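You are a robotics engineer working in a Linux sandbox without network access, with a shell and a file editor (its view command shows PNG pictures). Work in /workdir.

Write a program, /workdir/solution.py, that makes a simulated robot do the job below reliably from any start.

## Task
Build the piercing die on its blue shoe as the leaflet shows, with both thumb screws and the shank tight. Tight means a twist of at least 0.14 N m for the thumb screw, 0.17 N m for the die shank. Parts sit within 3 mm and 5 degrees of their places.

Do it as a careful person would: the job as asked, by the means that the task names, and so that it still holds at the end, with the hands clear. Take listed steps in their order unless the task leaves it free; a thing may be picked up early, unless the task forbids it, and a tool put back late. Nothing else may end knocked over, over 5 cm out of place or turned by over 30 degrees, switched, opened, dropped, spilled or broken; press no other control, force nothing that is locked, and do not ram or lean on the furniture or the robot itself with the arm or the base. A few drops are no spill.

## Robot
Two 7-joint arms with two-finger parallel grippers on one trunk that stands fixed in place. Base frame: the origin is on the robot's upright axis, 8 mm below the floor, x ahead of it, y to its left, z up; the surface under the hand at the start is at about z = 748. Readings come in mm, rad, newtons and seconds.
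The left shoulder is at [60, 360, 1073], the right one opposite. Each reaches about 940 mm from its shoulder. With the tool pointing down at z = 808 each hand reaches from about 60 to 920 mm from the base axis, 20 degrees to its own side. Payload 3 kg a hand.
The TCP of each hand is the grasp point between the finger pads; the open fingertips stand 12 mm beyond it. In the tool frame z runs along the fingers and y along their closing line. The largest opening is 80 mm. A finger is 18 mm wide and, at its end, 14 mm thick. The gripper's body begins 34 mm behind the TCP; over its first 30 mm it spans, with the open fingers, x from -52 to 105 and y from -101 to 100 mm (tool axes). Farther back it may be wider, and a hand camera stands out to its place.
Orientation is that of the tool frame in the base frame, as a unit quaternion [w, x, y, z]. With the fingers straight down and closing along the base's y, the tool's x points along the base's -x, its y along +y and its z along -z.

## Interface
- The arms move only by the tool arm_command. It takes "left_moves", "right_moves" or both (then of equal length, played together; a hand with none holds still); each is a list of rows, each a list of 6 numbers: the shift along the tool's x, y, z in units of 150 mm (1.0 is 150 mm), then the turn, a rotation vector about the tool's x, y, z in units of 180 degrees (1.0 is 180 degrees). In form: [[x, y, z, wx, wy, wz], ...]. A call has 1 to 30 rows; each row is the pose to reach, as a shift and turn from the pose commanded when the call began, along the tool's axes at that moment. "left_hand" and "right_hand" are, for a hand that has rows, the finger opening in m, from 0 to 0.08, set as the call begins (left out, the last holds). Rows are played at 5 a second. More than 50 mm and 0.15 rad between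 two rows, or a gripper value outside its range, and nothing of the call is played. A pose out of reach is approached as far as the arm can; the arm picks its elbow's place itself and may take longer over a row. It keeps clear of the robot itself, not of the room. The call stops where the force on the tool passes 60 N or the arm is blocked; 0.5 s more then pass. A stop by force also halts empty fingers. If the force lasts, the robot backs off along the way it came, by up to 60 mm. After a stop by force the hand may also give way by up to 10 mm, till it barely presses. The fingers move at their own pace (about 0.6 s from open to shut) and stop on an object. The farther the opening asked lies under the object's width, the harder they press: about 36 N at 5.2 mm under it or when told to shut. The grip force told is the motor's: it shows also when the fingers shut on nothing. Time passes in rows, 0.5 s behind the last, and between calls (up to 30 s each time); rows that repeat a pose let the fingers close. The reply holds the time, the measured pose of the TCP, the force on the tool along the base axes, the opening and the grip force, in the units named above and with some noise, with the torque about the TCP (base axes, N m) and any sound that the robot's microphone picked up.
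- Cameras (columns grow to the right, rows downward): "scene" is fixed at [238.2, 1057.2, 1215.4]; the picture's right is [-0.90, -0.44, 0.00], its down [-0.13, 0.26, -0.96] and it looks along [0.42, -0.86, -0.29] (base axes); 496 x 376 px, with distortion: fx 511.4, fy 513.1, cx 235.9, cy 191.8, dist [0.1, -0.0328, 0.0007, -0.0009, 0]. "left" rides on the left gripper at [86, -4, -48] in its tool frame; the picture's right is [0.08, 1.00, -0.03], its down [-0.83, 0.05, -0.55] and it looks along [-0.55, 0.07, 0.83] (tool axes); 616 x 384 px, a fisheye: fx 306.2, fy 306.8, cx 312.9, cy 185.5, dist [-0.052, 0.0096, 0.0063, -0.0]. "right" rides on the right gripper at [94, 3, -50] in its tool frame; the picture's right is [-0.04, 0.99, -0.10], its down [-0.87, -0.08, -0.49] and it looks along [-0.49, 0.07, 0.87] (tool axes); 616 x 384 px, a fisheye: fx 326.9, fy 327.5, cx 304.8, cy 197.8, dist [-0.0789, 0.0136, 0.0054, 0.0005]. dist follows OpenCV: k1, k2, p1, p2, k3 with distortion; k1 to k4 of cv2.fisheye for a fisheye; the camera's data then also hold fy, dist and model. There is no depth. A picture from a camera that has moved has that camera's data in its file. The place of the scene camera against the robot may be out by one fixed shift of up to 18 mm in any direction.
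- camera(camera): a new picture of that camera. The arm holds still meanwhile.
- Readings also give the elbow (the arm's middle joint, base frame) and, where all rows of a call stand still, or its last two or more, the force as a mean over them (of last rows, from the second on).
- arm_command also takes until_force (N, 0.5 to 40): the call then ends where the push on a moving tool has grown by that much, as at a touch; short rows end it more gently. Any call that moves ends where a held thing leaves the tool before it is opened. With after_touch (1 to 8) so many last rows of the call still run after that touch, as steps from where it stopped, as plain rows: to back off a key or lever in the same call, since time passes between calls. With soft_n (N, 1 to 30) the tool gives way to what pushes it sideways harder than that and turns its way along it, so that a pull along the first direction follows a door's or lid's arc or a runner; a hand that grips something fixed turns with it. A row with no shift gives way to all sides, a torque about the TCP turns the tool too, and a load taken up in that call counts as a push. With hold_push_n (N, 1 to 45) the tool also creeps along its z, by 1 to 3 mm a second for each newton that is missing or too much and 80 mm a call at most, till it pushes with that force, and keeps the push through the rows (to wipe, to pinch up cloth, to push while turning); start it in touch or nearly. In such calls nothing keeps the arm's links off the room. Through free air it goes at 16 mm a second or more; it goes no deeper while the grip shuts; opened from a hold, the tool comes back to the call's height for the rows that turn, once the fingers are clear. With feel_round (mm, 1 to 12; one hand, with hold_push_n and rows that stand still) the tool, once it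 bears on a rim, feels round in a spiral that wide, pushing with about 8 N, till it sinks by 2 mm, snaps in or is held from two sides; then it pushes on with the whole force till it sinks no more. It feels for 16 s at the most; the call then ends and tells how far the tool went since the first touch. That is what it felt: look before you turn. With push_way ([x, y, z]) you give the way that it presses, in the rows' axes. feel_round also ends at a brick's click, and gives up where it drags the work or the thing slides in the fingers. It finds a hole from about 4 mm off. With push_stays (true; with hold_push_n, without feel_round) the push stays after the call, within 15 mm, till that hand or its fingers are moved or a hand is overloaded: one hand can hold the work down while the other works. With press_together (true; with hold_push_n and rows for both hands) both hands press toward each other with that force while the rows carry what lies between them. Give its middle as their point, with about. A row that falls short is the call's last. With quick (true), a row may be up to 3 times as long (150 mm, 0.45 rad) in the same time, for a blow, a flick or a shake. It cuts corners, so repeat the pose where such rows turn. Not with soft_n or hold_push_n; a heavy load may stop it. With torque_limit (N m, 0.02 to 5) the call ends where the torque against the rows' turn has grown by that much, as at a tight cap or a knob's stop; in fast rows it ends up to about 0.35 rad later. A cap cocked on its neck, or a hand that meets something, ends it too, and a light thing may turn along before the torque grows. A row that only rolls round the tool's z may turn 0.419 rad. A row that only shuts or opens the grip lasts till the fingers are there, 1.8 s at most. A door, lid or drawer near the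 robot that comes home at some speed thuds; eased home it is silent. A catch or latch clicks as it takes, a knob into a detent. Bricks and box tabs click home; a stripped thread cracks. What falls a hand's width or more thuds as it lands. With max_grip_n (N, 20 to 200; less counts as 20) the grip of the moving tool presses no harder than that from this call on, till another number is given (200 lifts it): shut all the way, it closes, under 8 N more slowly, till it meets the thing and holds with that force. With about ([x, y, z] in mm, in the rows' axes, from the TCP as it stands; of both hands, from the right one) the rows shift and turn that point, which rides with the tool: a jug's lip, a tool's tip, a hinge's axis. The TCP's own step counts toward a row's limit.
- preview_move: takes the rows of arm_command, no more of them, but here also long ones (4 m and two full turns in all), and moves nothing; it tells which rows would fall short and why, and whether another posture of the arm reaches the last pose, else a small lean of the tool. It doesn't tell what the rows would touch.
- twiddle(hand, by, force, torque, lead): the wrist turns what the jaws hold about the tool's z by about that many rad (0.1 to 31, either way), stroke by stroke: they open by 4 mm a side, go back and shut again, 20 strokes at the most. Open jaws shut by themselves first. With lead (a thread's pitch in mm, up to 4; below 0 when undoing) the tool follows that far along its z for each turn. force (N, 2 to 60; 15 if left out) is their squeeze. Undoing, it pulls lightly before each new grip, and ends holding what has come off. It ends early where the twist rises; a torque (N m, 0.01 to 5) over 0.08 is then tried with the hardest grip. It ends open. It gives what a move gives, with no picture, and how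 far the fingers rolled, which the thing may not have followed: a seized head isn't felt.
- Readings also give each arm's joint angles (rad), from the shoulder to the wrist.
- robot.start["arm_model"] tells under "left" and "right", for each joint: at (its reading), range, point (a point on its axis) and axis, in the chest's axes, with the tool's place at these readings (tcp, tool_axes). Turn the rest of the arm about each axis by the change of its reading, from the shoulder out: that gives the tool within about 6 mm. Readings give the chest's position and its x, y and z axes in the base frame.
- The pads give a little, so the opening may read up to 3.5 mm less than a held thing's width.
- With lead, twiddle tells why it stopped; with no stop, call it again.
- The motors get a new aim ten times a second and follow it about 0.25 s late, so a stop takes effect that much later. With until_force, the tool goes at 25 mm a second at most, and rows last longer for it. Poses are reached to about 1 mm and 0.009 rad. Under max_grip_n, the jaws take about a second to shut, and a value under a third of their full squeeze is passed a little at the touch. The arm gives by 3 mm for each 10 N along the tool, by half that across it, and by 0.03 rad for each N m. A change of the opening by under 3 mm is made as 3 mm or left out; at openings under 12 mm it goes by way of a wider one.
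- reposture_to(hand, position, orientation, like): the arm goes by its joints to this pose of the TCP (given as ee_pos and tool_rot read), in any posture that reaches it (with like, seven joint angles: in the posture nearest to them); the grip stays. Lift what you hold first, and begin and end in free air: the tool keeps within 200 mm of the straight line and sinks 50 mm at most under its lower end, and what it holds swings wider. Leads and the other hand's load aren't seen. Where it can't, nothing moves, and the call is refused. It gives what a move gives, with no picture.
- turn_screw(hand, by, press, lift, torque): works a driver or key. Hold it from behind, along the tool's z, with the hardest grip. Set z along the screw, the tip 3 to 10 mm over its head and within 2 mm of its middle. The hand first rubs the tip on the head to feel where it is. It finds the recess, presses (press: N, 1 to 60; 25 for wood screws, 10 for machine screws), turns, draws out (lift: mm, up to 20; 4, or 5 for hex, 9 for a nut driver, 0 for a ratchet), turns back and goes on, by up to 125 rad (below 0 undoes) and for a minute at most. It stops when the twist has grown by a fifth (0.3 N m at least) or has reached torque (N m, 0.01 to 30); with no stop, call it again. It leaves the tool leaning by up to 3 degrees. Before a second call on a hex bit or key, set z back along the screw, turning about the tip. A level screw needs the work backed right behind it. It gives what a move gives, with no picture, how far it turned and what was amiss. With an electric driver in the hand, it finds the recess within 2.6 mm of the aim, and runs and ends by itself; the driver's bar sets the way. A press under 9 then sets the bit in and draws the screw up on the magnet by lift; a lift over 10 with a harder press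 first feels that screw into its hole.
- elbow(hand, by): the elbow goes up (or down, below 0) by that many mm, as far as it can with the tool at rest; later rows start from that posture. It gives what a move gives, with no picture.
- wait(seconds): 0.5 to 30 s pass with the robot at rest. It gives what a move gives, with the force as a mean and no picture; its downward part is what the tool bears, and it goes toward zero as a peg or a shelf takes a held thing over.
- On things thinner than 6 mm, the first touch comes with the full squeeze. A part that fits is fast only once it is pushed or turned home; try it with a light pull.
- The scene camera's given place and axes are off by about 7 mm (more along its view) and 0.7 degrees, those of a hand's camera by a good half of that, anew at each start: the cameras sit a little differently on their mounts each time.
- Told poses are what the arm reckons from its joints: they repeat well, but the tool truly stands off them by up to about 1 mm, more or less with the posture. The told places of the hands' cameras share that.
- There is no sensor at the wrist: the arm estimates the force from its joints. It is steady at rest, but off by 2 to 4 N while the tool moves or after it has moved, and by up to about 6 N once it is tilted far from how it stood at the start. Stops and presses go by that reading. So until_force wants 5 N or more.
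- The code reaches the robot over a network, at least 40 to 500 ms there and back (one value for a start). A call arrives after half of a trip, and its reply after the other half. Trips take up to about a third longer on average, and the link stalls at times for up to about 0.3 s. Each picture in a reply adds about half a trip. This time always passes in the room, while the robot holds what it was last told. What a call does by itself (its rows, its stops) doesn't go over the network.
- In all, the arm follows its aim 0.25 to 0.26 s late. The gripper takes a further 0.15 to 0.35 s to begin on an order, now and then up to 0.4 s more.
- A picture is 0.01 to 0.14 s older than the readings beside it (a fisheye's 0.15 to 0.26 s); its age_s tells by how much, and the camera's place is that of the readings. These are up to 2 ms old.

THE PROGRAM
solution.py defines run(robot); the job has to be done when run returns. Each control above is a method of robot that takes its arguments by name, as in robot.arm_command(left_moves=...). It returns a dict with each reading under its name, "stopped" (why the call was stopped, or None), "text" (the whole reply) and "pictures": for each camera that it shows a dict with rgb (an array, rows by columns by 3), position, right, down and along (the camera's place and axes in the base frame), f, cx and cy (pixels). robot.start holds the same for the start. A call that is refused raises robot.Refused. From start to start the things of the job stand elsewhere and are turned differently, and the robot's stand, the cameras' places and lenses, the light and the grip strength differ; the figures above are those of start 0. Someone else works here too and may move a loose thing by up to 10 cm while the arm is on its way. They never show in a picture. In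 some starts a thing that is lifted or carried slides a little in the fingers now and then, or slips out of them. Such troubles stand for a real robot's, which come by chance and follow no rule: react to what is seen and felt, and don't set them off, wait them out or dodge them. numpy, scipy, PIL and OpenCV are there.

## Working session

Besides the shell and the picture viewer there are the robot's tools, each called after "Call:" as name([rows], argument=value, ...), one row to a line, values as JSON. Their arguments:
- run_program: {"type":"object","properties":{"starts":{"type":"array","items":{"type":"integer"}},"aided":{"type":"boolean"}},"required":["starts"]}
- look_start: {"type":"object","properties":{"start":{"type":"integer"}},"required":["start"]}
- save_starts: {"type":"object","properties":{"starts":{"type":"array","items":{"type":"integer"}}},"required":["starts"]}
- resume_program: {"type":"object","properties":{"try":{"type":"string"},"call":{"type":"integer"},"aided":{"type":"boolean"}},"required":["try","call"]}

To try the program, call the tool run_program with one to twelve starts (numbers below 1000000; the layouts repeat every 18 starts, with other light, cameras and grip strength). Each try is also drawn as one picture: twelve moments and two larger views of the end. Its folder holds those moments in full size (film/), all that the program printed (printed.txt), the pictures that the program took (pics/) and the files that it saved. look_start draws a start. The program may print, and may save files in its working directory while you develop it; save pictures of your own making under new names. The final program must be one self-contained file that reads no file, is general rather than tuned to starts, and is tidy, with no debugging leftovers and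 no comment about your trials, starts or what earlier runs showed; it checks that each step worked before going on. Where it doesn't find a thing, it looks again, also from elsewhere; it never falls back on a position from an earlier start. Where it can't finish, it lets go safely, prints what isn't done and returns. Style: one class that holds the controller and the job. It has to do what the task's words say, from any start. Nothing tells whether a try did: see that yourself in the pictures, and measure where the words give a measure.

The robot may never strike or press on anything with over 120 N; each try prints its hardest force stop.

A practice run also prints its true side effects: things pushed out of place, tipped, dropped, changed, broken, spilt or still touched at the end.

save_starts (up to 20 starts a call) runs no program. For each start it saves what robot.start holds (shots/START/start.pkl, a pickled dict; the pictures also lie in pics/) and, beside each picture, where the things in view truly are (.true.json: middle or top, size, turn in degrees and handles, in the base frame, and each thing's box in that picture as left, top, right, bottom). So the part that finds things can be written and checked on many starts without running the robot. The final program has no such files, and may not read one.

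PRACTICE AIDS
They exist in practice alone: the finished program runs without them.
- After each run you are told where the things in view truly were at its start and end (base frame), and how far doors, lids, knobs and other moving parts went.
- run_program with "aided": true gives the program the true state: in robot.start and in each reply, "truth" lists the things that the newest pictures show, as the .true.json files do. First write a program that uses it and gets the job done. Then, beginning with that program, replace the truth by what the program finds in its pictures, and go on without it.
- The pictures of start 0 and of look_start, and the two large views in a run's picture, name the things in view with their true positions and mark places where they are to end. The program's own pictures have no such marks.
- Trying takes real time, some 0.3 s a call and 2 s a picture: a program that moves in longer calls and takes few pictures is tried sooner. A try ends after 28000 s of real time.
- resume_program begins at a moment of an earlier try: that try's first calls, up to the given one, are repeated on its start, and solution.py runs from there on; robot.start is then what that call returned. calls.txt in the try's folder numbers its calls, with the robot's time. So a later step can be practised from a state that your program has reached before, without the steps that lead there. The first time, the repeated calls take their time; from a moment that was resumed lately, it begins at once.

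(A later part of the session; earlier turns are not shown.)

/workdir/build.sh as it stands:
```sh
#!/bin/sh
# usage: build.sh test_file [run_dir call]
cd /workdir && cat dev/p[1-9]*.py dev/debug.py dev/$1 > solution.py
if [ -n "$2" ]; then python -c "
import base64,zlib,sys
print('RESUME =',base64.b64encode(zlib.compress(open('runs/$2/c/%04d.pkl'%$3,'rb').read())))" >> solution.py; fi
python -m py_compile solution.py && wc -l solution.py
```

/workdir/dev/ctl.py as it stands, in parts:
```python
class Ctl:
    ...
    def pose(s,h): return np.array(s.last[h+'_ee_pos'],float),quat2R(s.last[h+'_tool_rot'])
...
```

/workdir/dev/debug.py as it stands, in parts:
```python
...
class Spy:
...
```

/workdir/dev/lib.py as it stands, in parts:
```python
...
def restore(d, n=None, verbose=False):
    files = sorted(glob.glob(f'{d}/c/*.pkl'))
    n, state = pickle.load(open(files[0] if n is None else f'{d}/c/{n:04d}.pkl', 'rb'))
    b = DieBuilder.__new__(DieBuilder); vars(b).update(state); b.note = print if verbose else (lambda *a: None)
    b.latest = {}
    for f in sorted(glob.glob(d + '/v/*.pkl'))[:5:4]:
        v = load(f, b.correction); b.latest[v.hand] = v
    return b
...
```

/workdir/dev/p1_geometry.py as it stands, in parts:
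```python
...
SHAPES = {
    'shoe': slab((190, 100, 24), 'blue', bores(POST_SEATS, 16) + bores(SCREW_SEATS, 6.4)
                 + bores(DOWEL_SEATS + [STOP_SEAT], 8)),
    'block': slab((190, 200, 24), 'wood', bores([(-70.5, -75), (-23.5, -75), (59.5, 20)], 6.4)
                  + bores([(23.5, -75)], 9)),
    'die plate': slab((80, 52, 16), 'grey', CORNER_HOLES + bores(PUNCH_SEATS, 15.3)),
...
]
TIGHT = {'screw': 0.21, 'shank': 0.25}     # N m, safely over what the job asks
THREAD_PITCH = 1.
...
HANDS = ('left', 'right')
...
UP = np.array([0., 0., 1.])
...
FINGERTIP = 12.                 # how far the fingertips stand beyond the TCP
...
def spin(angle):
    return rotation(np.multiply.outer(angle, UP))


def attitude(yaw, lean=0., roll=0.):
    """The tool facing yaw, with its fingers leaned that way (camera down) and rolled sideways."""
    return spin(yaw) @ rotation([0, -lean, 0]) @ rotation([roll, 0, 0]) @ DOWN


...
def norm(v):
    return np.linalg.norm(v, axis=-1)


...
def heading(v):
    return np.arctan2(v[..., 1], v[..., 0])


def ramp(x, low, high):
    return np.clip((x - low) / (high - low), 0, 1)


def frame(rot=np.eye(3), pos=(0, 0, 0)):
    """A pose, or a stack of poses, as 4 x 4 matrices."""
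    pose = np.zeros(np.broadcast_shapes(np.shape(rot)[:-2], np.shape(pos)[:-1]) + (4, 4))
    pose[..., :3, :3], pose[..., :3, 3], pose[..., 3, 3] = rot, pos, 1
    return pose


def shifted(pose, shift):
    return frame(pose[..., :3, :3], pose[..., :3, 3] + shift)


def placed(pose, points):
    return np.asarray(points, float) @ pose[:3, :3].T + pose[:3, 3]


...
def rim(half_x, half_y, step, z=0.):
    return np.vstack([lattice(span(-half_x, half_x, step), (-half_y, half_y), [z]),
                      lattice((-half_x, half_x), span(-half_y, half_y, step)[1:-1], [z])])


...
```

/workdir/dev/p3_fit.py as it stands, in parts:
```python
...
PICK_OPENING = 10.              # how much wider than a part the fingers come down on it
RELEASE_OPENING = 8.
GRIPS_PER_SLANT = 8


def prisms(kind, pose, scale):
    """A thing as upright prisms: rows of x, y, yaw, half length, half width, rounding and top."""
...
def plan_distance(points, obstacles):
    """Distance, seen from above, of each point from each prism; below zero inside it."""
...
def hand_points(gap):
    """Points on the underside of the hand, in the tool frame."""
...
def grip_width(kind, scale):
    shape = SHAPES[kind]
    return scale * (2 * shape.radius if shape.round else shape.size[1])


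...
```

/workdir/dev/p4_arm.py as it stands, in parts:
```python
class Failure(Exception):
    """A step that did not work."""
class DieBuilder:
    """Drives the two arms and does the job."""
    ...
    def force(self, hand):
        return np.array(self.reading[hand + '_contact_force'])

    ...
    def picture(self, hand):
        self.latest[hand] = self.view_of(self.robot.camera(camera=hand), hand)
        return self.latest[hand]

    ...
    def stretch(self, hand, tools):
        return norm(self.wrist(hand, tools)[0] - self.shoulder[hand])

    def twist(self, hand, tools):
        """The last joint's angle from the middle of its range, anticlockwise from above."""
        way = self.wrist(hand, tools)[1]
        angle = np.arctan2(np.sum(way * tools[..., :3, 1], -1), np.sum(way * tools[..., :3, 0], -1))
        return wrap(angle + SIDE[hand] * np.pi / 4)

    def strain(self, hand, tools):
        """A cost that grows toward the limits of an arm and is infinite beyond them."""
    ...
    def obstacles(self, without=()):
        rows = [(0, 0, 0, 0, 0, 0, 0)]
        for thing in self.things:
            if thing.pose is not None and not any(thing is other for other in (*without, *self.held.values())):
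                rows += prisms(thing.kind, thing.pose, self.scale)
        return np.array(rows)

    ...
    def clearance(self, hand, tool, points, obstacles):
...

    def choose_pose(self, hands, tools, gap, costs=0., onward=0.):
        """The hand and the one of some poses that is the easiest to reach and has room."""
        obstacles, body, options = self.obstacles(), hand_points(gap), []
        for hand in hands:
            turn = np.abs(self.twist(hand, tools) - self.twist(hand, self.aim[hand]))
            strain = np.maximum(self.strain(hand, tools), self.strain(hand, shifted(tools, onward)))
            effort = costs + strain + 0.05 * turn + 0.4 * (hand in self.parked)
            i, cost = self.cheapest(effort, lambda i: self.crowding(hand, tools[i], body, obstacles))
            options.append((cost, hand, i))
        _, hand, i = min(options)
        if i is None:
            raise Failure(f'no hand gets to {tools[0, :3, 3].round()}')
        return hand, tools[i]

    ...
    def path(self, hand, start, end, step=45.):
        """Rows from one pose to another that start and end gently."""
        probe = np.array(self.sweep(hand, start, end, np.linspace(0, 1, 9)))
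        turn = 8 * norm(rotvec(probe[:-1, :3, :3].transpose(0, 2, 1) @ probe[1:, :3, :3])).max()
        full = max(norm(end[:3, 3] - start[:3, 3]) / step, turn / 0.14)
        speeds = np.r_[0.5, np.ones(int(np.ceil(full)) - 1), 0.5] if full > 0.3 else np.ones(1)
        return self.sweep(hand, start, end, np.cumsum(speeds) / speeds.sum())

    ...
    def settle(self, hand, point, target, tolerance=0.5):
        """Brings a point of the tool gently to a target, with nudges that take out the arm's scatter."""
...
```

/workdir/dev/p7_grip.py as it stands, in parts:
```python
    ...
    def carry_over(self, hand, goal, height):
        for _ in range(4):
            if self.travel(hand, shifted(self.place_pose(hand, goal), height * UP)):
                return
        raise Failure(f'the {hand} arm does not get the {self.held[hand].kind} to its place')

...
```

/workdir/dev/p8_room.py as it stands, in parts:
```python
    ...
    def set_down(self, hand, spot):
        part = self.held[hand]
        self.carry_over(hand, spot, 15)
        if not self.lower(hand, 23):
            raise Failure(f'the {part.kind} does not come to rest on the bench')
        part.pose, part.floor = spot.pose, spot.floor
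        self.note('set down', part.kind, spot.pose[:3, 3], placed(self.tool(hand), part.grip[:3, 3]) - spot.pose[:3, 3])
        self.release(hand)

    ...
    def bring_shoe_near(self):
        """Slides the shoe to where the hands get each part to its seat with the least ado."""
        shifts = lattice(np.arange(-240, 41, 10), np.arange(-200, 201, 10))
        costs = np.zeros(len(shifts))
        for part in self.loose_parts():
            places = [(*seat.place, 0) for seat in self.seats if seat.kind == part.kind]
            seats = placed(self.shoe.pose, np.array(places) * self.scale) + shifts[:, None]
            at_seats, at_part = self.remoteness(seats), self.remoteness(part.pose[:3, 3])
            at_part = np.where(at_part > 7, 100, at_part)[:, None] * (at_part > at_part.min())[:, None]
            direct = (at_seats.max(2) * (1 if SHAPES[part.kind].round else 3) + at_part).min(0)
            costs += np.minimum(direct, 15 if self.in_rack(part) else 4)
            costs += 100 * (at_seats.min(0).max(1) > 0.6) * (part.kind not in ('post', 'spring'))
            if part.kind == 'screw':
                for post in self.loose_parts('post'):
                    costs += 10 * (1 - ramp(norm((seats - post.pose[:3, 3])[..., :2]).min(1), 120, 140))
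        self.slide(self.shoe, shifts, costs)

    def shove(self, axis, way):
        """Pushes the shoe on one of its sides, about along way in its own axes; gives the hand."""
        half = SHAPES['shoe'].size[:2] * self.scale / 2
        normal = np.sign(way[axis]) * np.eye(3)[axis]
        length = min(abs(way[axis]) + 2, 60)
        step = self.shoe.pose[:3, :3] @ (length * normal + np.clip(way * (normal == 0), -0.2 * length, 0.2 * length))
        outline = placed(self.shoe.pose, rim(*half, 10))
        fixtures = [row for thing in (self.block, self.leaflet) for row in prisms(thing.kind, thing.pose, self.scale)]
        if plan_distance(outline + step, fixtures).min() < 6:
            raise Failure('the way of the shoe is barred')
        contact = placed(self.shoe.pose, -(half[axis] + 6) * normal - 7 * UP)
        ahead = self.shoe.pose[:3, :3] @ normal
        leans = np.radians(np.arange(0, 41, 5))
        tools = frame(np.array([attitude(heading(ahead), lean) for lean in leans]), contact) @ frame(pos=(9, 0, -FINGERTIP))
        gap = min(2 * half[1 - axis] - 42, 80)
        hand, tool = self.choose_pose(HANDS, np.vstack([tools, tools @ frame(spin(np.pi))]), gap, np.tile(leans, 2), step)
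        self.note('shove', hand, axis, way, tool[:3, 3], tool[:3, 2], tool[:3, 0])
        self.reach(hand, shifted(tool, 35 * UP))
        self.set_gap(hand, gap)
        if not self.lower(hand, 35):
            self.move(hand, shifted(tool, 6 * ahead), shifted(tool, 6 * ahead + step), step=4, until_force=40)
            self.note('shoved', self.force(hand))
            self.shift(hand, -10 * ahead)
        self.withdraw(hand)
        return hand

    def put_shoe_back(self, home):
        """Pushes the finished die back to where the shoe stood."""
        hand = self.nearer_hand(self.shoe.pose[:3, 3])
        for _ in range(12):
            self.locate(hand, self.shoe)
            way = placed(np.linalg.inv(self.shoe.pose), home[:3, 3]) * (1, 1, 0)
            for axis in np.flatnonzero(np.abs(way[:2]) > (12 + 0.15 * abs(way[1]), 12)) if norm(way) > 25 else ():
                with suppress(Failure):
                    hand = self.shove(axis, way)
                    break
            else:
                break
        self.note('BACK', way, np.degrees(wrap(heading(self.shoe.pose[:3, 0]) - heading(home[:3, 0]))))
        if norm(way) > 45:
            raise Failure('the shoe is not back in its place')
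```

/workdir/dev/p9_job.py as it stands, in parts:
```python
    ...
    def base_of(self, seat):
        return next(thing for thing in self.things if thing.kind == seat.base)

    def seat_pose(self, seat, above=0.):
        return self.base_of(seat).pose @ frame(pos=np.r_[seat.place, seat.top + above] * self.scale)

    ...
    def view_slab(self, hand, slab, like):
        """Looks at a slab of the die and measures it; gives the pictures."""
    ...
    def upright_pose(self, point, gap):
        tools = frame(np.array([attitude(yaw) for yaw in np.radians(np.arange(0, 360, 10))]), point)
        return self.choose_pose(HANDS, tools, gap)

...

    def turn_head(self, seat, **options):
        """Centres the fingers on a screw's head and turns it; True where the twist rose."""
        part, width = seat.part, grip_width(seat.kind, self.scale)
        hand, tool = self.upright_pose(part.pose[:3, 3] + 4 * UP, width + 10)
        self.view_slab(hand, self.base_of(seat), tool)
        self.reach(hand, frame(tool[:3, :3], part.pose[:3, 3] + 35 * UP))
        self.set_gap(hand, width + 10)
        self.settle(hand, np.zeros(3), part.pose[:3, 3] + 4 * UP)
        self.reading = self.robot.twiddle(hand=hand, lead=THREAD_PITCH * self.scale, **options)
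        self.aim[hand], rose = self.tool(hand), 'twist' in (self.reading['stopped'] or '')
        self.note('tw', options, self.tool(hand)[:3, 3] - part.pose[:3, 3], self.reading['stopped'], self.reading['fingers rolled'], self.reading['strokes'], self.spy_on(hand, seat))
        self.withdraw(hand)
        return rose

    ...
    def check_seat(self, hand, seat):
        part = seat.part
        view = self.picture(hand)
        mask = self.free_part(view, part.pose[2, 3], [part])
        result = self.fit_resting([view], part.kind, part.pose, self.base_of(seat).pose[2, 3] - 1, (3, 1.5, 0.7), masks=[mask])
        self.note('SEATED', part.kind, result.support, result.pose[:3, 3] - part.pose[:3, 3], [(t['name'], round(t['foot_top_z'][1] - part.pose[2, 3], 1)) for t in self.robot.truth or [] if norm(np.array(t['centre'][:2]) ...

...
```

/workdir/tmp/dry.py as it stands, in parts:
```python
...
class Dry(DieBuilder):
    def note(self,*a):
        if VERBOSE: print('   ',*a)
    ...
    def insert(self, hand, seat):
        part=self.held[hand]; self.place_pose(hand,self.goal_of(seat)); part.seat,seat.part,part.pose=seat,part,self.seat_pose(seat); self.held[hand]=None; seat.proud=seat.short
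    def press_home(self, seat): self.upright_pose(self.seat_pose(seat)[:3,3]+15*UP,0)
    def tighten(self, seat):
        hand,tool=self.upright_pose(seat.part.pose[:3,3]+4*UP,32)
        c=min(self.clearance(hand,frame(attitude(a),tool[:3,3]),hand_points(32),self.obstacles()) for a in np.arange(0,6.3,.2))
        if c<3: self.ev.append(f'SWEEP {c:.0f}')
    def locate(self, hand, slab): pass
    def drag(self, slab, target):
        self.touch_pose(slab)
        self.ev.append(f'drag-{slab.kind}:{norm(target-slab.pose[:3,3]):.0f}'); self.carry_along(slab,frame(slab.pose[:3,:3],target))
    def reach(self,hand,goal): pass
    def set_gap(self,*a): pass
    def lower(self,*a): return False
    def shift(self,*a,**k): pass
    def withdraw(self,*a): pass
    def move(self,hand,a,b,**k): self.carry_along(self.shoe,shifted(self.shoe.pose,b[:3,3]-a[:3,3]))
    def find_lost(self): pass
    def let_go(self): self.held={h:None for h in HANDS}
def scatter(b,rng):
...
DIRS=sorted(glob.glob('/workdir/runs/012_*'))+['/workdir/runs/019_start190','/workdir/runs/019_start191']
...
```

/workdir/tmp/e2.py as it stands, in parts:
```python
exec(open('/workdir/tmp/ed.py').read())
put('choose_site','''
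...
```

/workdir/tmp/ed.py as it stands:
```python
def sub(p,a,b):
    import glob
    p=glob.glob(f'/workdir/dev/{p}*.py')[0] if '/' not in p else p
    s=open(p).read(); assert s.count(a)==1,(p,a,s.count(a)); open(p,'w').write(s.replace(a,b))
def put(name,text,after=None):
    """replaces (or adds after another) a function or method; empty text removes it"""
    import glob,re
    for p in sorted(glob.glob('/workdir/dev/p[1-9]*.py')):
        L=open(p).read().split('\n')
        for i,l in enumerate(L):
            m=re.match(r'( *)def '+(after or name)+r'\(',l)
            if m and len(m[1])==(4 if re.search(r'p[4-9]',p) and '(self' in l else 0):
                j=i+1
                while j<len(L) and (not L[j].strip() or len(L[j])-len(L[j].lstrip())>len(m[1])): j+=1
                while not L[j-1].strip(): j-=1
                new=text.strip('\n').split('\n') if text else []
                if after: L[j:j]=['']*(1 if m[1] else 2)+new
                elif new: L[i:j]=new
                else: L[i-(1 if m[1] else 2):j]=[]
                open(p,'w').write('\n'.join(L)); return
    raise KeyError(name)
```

```bash
cd /workdir; export OMP_NUM_THREADS=1; cat > tmp/t10.py <<'EOF'
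import sys; sys.path.insert(0,'/workdir/tmp')
from dry import *
b=restore(DIRS[3]); vars(b).pop('note'); b.__class__=Dry; b.unreached={h:[] for h in HANDS}
b.shoe.pose=shifted(b.shoe.pose,(-140,90,0))
for s,p in zip(b.seats,b.parts): p.seat,s.part,p.pose=s,p,b.seat_pose(s)
def cp(hands,tools,gap,costs,onward):
    for t in tools: print(t[:3,3],t[:3,2],t[:3,0],[(round(float(b.strain(h,t)),1),round(float(b.stretch(h,t))),round(float(b.twist(h,t)),1),round(float(b.clearance(h,t,hand_points(gap),b.obstacles())),1)) for h in hands])
    sys.exit()
b.choose_pose=cp
b.shove(0,np.array([97.,135,0]))
EOF
python tmp/t10.py
```

```text
[652.01  39.7  777.43] [ 0.  0. -1.] [-0.05  1.    0.  ] [(0.0, 592, -0.2, -20.8), (inf, 633, -2.9, -20.8)]
[651.96  40.71 776.6 ] [ 0.   -0.09 -1.  ] [-0.05  0.99 -0.09] [(0.0, 583, -0.3, -16.8), (inf, 642, -2.9, -16.8)]
[651.91  41.65 775.69] [ 0.01 -0.17 -0.98] [-0.05  0.98 -0.17] [(0.0, 575, -0.3, -11.4), (inf, 652, -3.0, -11.4)]
[651.87  42.5  774.69] [ 0.01 -0.26 -0.97] [-0.05  0.96 -0.26] [(0.0, 568, -0.4, -5.7), (inf, 663, -3.0, -5.7)]
[651.83  43.26 773.63] [ 0.02 -0.34 -0.94] [-0.05  0.94 -0.34] [(0.0, 563, -0.4, 0.2), (inf, 675, -3.0, 0.2)]
[651.79  43.92 772.5 ] [ 0.02 -0.42 -0.91] [-0.05  0.91 -0.42] [(0.0, 558, -0.5, -5.4), (inf, 687, -3.0, -5.4)]
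[651.76  44.49 771.32] [ 0.03 -0.5  -0.87] [-0.05  0.86 -0.5 ] [(0.0, 554, -0.5, -17.1), (inf, 699, -3.0, -17.1)]
[651.74  44.95 770.1 ] [ 0.03 -0.57 -0.82] [-0.04  0.82 -0.57] [(0.0, 551, -0.6, -24.4), (inf, 711, -3.0, -24.4)]
[651.72  45.3  768.84] [ 0.03 -0.64 -0.77] [-0.04  0.76 -0.64] [(0.0, 549, -0.7, -27.9), (inf, 723, -3.0, -27.9)]
[652.01  39.7  777.43] [ 0.  0. -1.] [ 0.05 -1.    0.  ] [(inf, 592, 2.9, -20.8), (0.0, 633, 0.2, -20.8)]
[651.96  40.71 776.6 ] [ 0.   -0.09 -1.  ] [ 0.05 -0.99  0.09] [(inf, 583, 2.9, -20.8), (0.0, 642, 0.2, -20.8)]
[651.91  41.65 775.69] [ 0.01 -0.17 -0.98] [ 0.05 -0.98  0.17] [(inf, 575, 2.8, -20.8), (0.0, 652, 0.2, -20.8)]
[651.87  42.5  774.69] [ 0.01 -0.26 -0.97] [ 0.05 -0.96  0.26] [(inf, 568, 2.8, -19.3), (0.0, 663, 0.2, -19.3)]
[651.83  43.26 773.63] [ 0.02 -0.34 -0.94] [ 0.05 -0.94  0.34] [(inf, 563, 2.7, -15.4), (0.0, 675, 0.1, -15.4)]
[651.79  43.92 772.5 ] [ 0.02 -0.42 -0.91] [ 0.05 -0.91  0.42] [(inf, 558, 2.7, -12.1), (0.0, 687, 0.1, -12.1)]
[651.76  44.49 771.32] [ 0.03 -0.5  -0.87] [ 0.05 -0.86  0.5 ] [(0.6, 554, 2.6, -5.2), (0.2, 699, 0.1, -5.2)]
[651.74  44.95 770.1 ] [ 0.03 -0.57 -0.82] [ 0.04 -0.82  0.57] [(0.5, 551, 2.5, -4.0), (0.8, 711, 0.1, -4.0)]
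[651.72  45.3  768.84] [ 0.03 -0.64 -0.77] [ 0.04 -0.76  0.64] [(0.5, 549, 2.5, -3.0), (inf, 723, 0.1, -3.0)]
```

```bash
cd /workdir; cat > tmp/e4.py <<'EOF'
exec(open('/workdir/tmp/ed.py').read())
put('shove','''
    def shove(self, axis, way):
        """Pushes the shoe on one of its sides, about along way in its own axes; gives the hand."""
        half = SHAPES['shoe'].size[:2] * self.scale / 2
        normal = np.sign(way[axis]) * np.eye(3)[axis]
        askew = np.clip(way * (normal == 0) / abs(way[axis]), -SHOVE_SKEW[axis], SHOVE_SKEW[axis])
        ahead, step = (self.shoe.pose[:3, :3] @ v for v in (normal, min(abs(way[axis]) + 2, 55) * (normal + askew)))
        fixtures = [row for thing in (self.block, self.leaflet) for row in prisms(thing.kind, thing.pose, self.scale)]
        if plan_distance(placed(self.shoe.pose, rim(*half, 10)) + step, fixtures).min() < 6:
            raise Failure('the way of the shoe is barred')
        contact = placed(self.shoe.pose, -(half[axis] + 2) * normal - 7 * UP)
        leans = np.radians(np.arange(0, 46, 2.5))
        tools = frame(np.array([attitude(heading(ahead), lean) for lean in leans]), contact) @ frame(pos=(9, 0, -FINGERTIP))
        tools, gap = np.vstack([tools, tools @ frame(spin(np.pi))]), min(2 * half[1 - axis] - 42, 80)
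        hand, tool = self.choose_pose(HANDS, tools, gap, np.tile(leans, 2), step, [self.shoe])
        self.note('shove', hand, axis, way, tool[:3, 3], tool[:3, 2], tool[:3, 0])
        self.reach(hand, shifted(tool, 35 * UP - 5 * ahead))
        self.set_gap(hand, gap)
        if not self.lower(hand, 35):
            self.move(hand, shifted(tool, 2 * ahead), shifted(tool, 2 * ahead + step), step=4, until_force=40)
            self.note('shoved', self.force(hand))
            self.shift(hand, -10 * ahead)
        self.withdraw(hand)
        return hand
''')
sub('p8',"""            for axis in np.flatnonzero(np.abs(way[:2]) > (12 + 0.15 * abs(way[1]), 12)) if norm(way) > 25 else ():
""","""            needed = np.abs(way[:2]) > (12 + SHOVE_SKEW[1] * abs(way[1]), 12)
            for axis in np.flatnonzero(needed & (norm(way) > 25)):
""")
sub('p3',"GRIPS_PER_SLANT = 8\n","GRIPS_PER_SLANT = 8\nSHOVE_SKEW = (0.2, 0.55)        # how far askew the shoe follows a push on its short and its long side\n")
sub('p4',"def choose_pose(self, hands, tools, gap, costs=0., onward=0.):","def choose_pose(self, hands, tools, gap, costs=0., onward=0., without=()):")
sub('p4',"obstacles, body, options = self.obstacles(), hand_points(gap), []","obstacles, body, options = self.obstacles(without), hand_points(gap), []")
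sub('p8',"""        costs = np.zeros(len(shifts))
""","""        sideways, forward, _ = np.abs(shifts @ self.shoe.pose[:3, :3]).T
        costs = 4 * ramp(sideways - SHOVE_SKEW[1] * forward, 10, 40)
""")
# tighten
put('turn_head','''
    def turn_head(self, hand, seat, **options):
        """Turns a screw's head between the fingers; True where the twist rose."""
        height = seat.part.pose[2, 3] + 5 - self.tool(hand)[2, 3]
        self.shift(hand, height * UP, until_force=10)
        self.reading = self.robot.twiddle(hand=hand, lead=THREAD_PITCH * self.scale, **options)
        self.aim[hand] = self.tool(hand)
        self.note('tw', options, self.tool(hand)[:3, 3] - seat.part.pose[:3, 3], self.reading['stopped'], self.reading['fingers rolled'], self.reading['strokes'], self.spy_on(hand, seat))
        return any(words in (self.reading['stopped'] or '') for words in ('twist', 'too hard'))
''')
put('tighten','''
    def tighten(self, seat):
        """Runs a screw down lightly, then tightens it by a short turn, which cannot swing the shoe round."""
        part, gap = seat.part, grip_width(seat.kind, self.scale) + PICK_OPENING
        hand, tool = self.upright_pose(part.pose[:3, 3] + 5 * UP, gap)
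        self.view_slab(hand, self.base_of(seat), tool)
        self.reach(hand, frame(tool[:3, :3], part.pose[:3, 3] + 35 * UP))
        self.set_gap(hand, gap)
        self.settle(hand, np.zeros(3), part.pose[:3, 3] + 5 * UP)
        tight = any(self.turn_head(hand, seat, by=31, force=20, torque=0.1)
                    and self.turn_head(hand, seat, by=0.5, force=60, torque=TIGHT[seat.kind]) for _ in range(8))
        self.withdraw(hand)
        if not tight:
            raise Failure(f'the {seat.kind} does not get tight')
        self.check_seat(hand, seat)
''')
sub('p1',"TIGHT = {'screw': 0.21, 'shank': 0.25}","TIGHT = {'screw': 0.22, 'shank': 0.26}")
sub('p8',"""        self.carry_over(hand, spot, 15)
        if not self.lower(hand, 23):
""","""        self.carry_over(hand, spot, 25)
        if not self.lower(hand, 33):
""")
EOF
python tmp/e4.py; cat > dev/t_job.py <<'EOF'
def run(robot):
    b = DieBuilder(Spy(robot))
    try:
        b.run()
    except Exception:
        b.note(traceback.format_exc())
LAST = 99
EOF
grep -n "_spy_on" dev/debug.py; ./build.sh t_job.py; cat tmp/d1.txt
```

```text
1816 solution.py
11 27 r-top plate drag-shoe:141 drag-stripper:45 r-screw(end) r-shank(end)
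12 26 r-spring drag-shoe:146 r-stripper r-screw(end)
13 34 r-spring r-screw(end) drag-shoe:76 r-stripper r-screw(end)
```

```bash
cd /workdir; cat >> dev/debug.py <<'EOF'
def _spy_on(self, hand, seat):
    self.picture(hand)
    return [(t['name'][:5], t['centre'][:2], round(t['foot_top_z'][1] - seat.part.pose[2, 3], 1), t['yaw']) for t in self.robot.truth or [] if (seat.kind in t['name'] and norm(np.array(t['centre'][:2]) - seat.part.pose[:2, 3]) < 15) or seat.base in t['name']]
DieBuilder.spy_on = _spy_on
EOF
./build.sh t_job.py; ps aux | grep dry.py | head -3; cat tmp/d1.txt | tail -2
```

```text
1820 solution.py
agent     4480  0.0  0.0   4320  2652 ?        S    02:22   0:00 grep dry.py
13 34 r-spring r-screw(end) drag-shoe:76 r-stripper r-screw(end)
14 46 r-button r-screw(end) drag-shoe:192 drag-die plate:209 r-screw(end) r-screw drag-top plate:40 r-shank(end)
```

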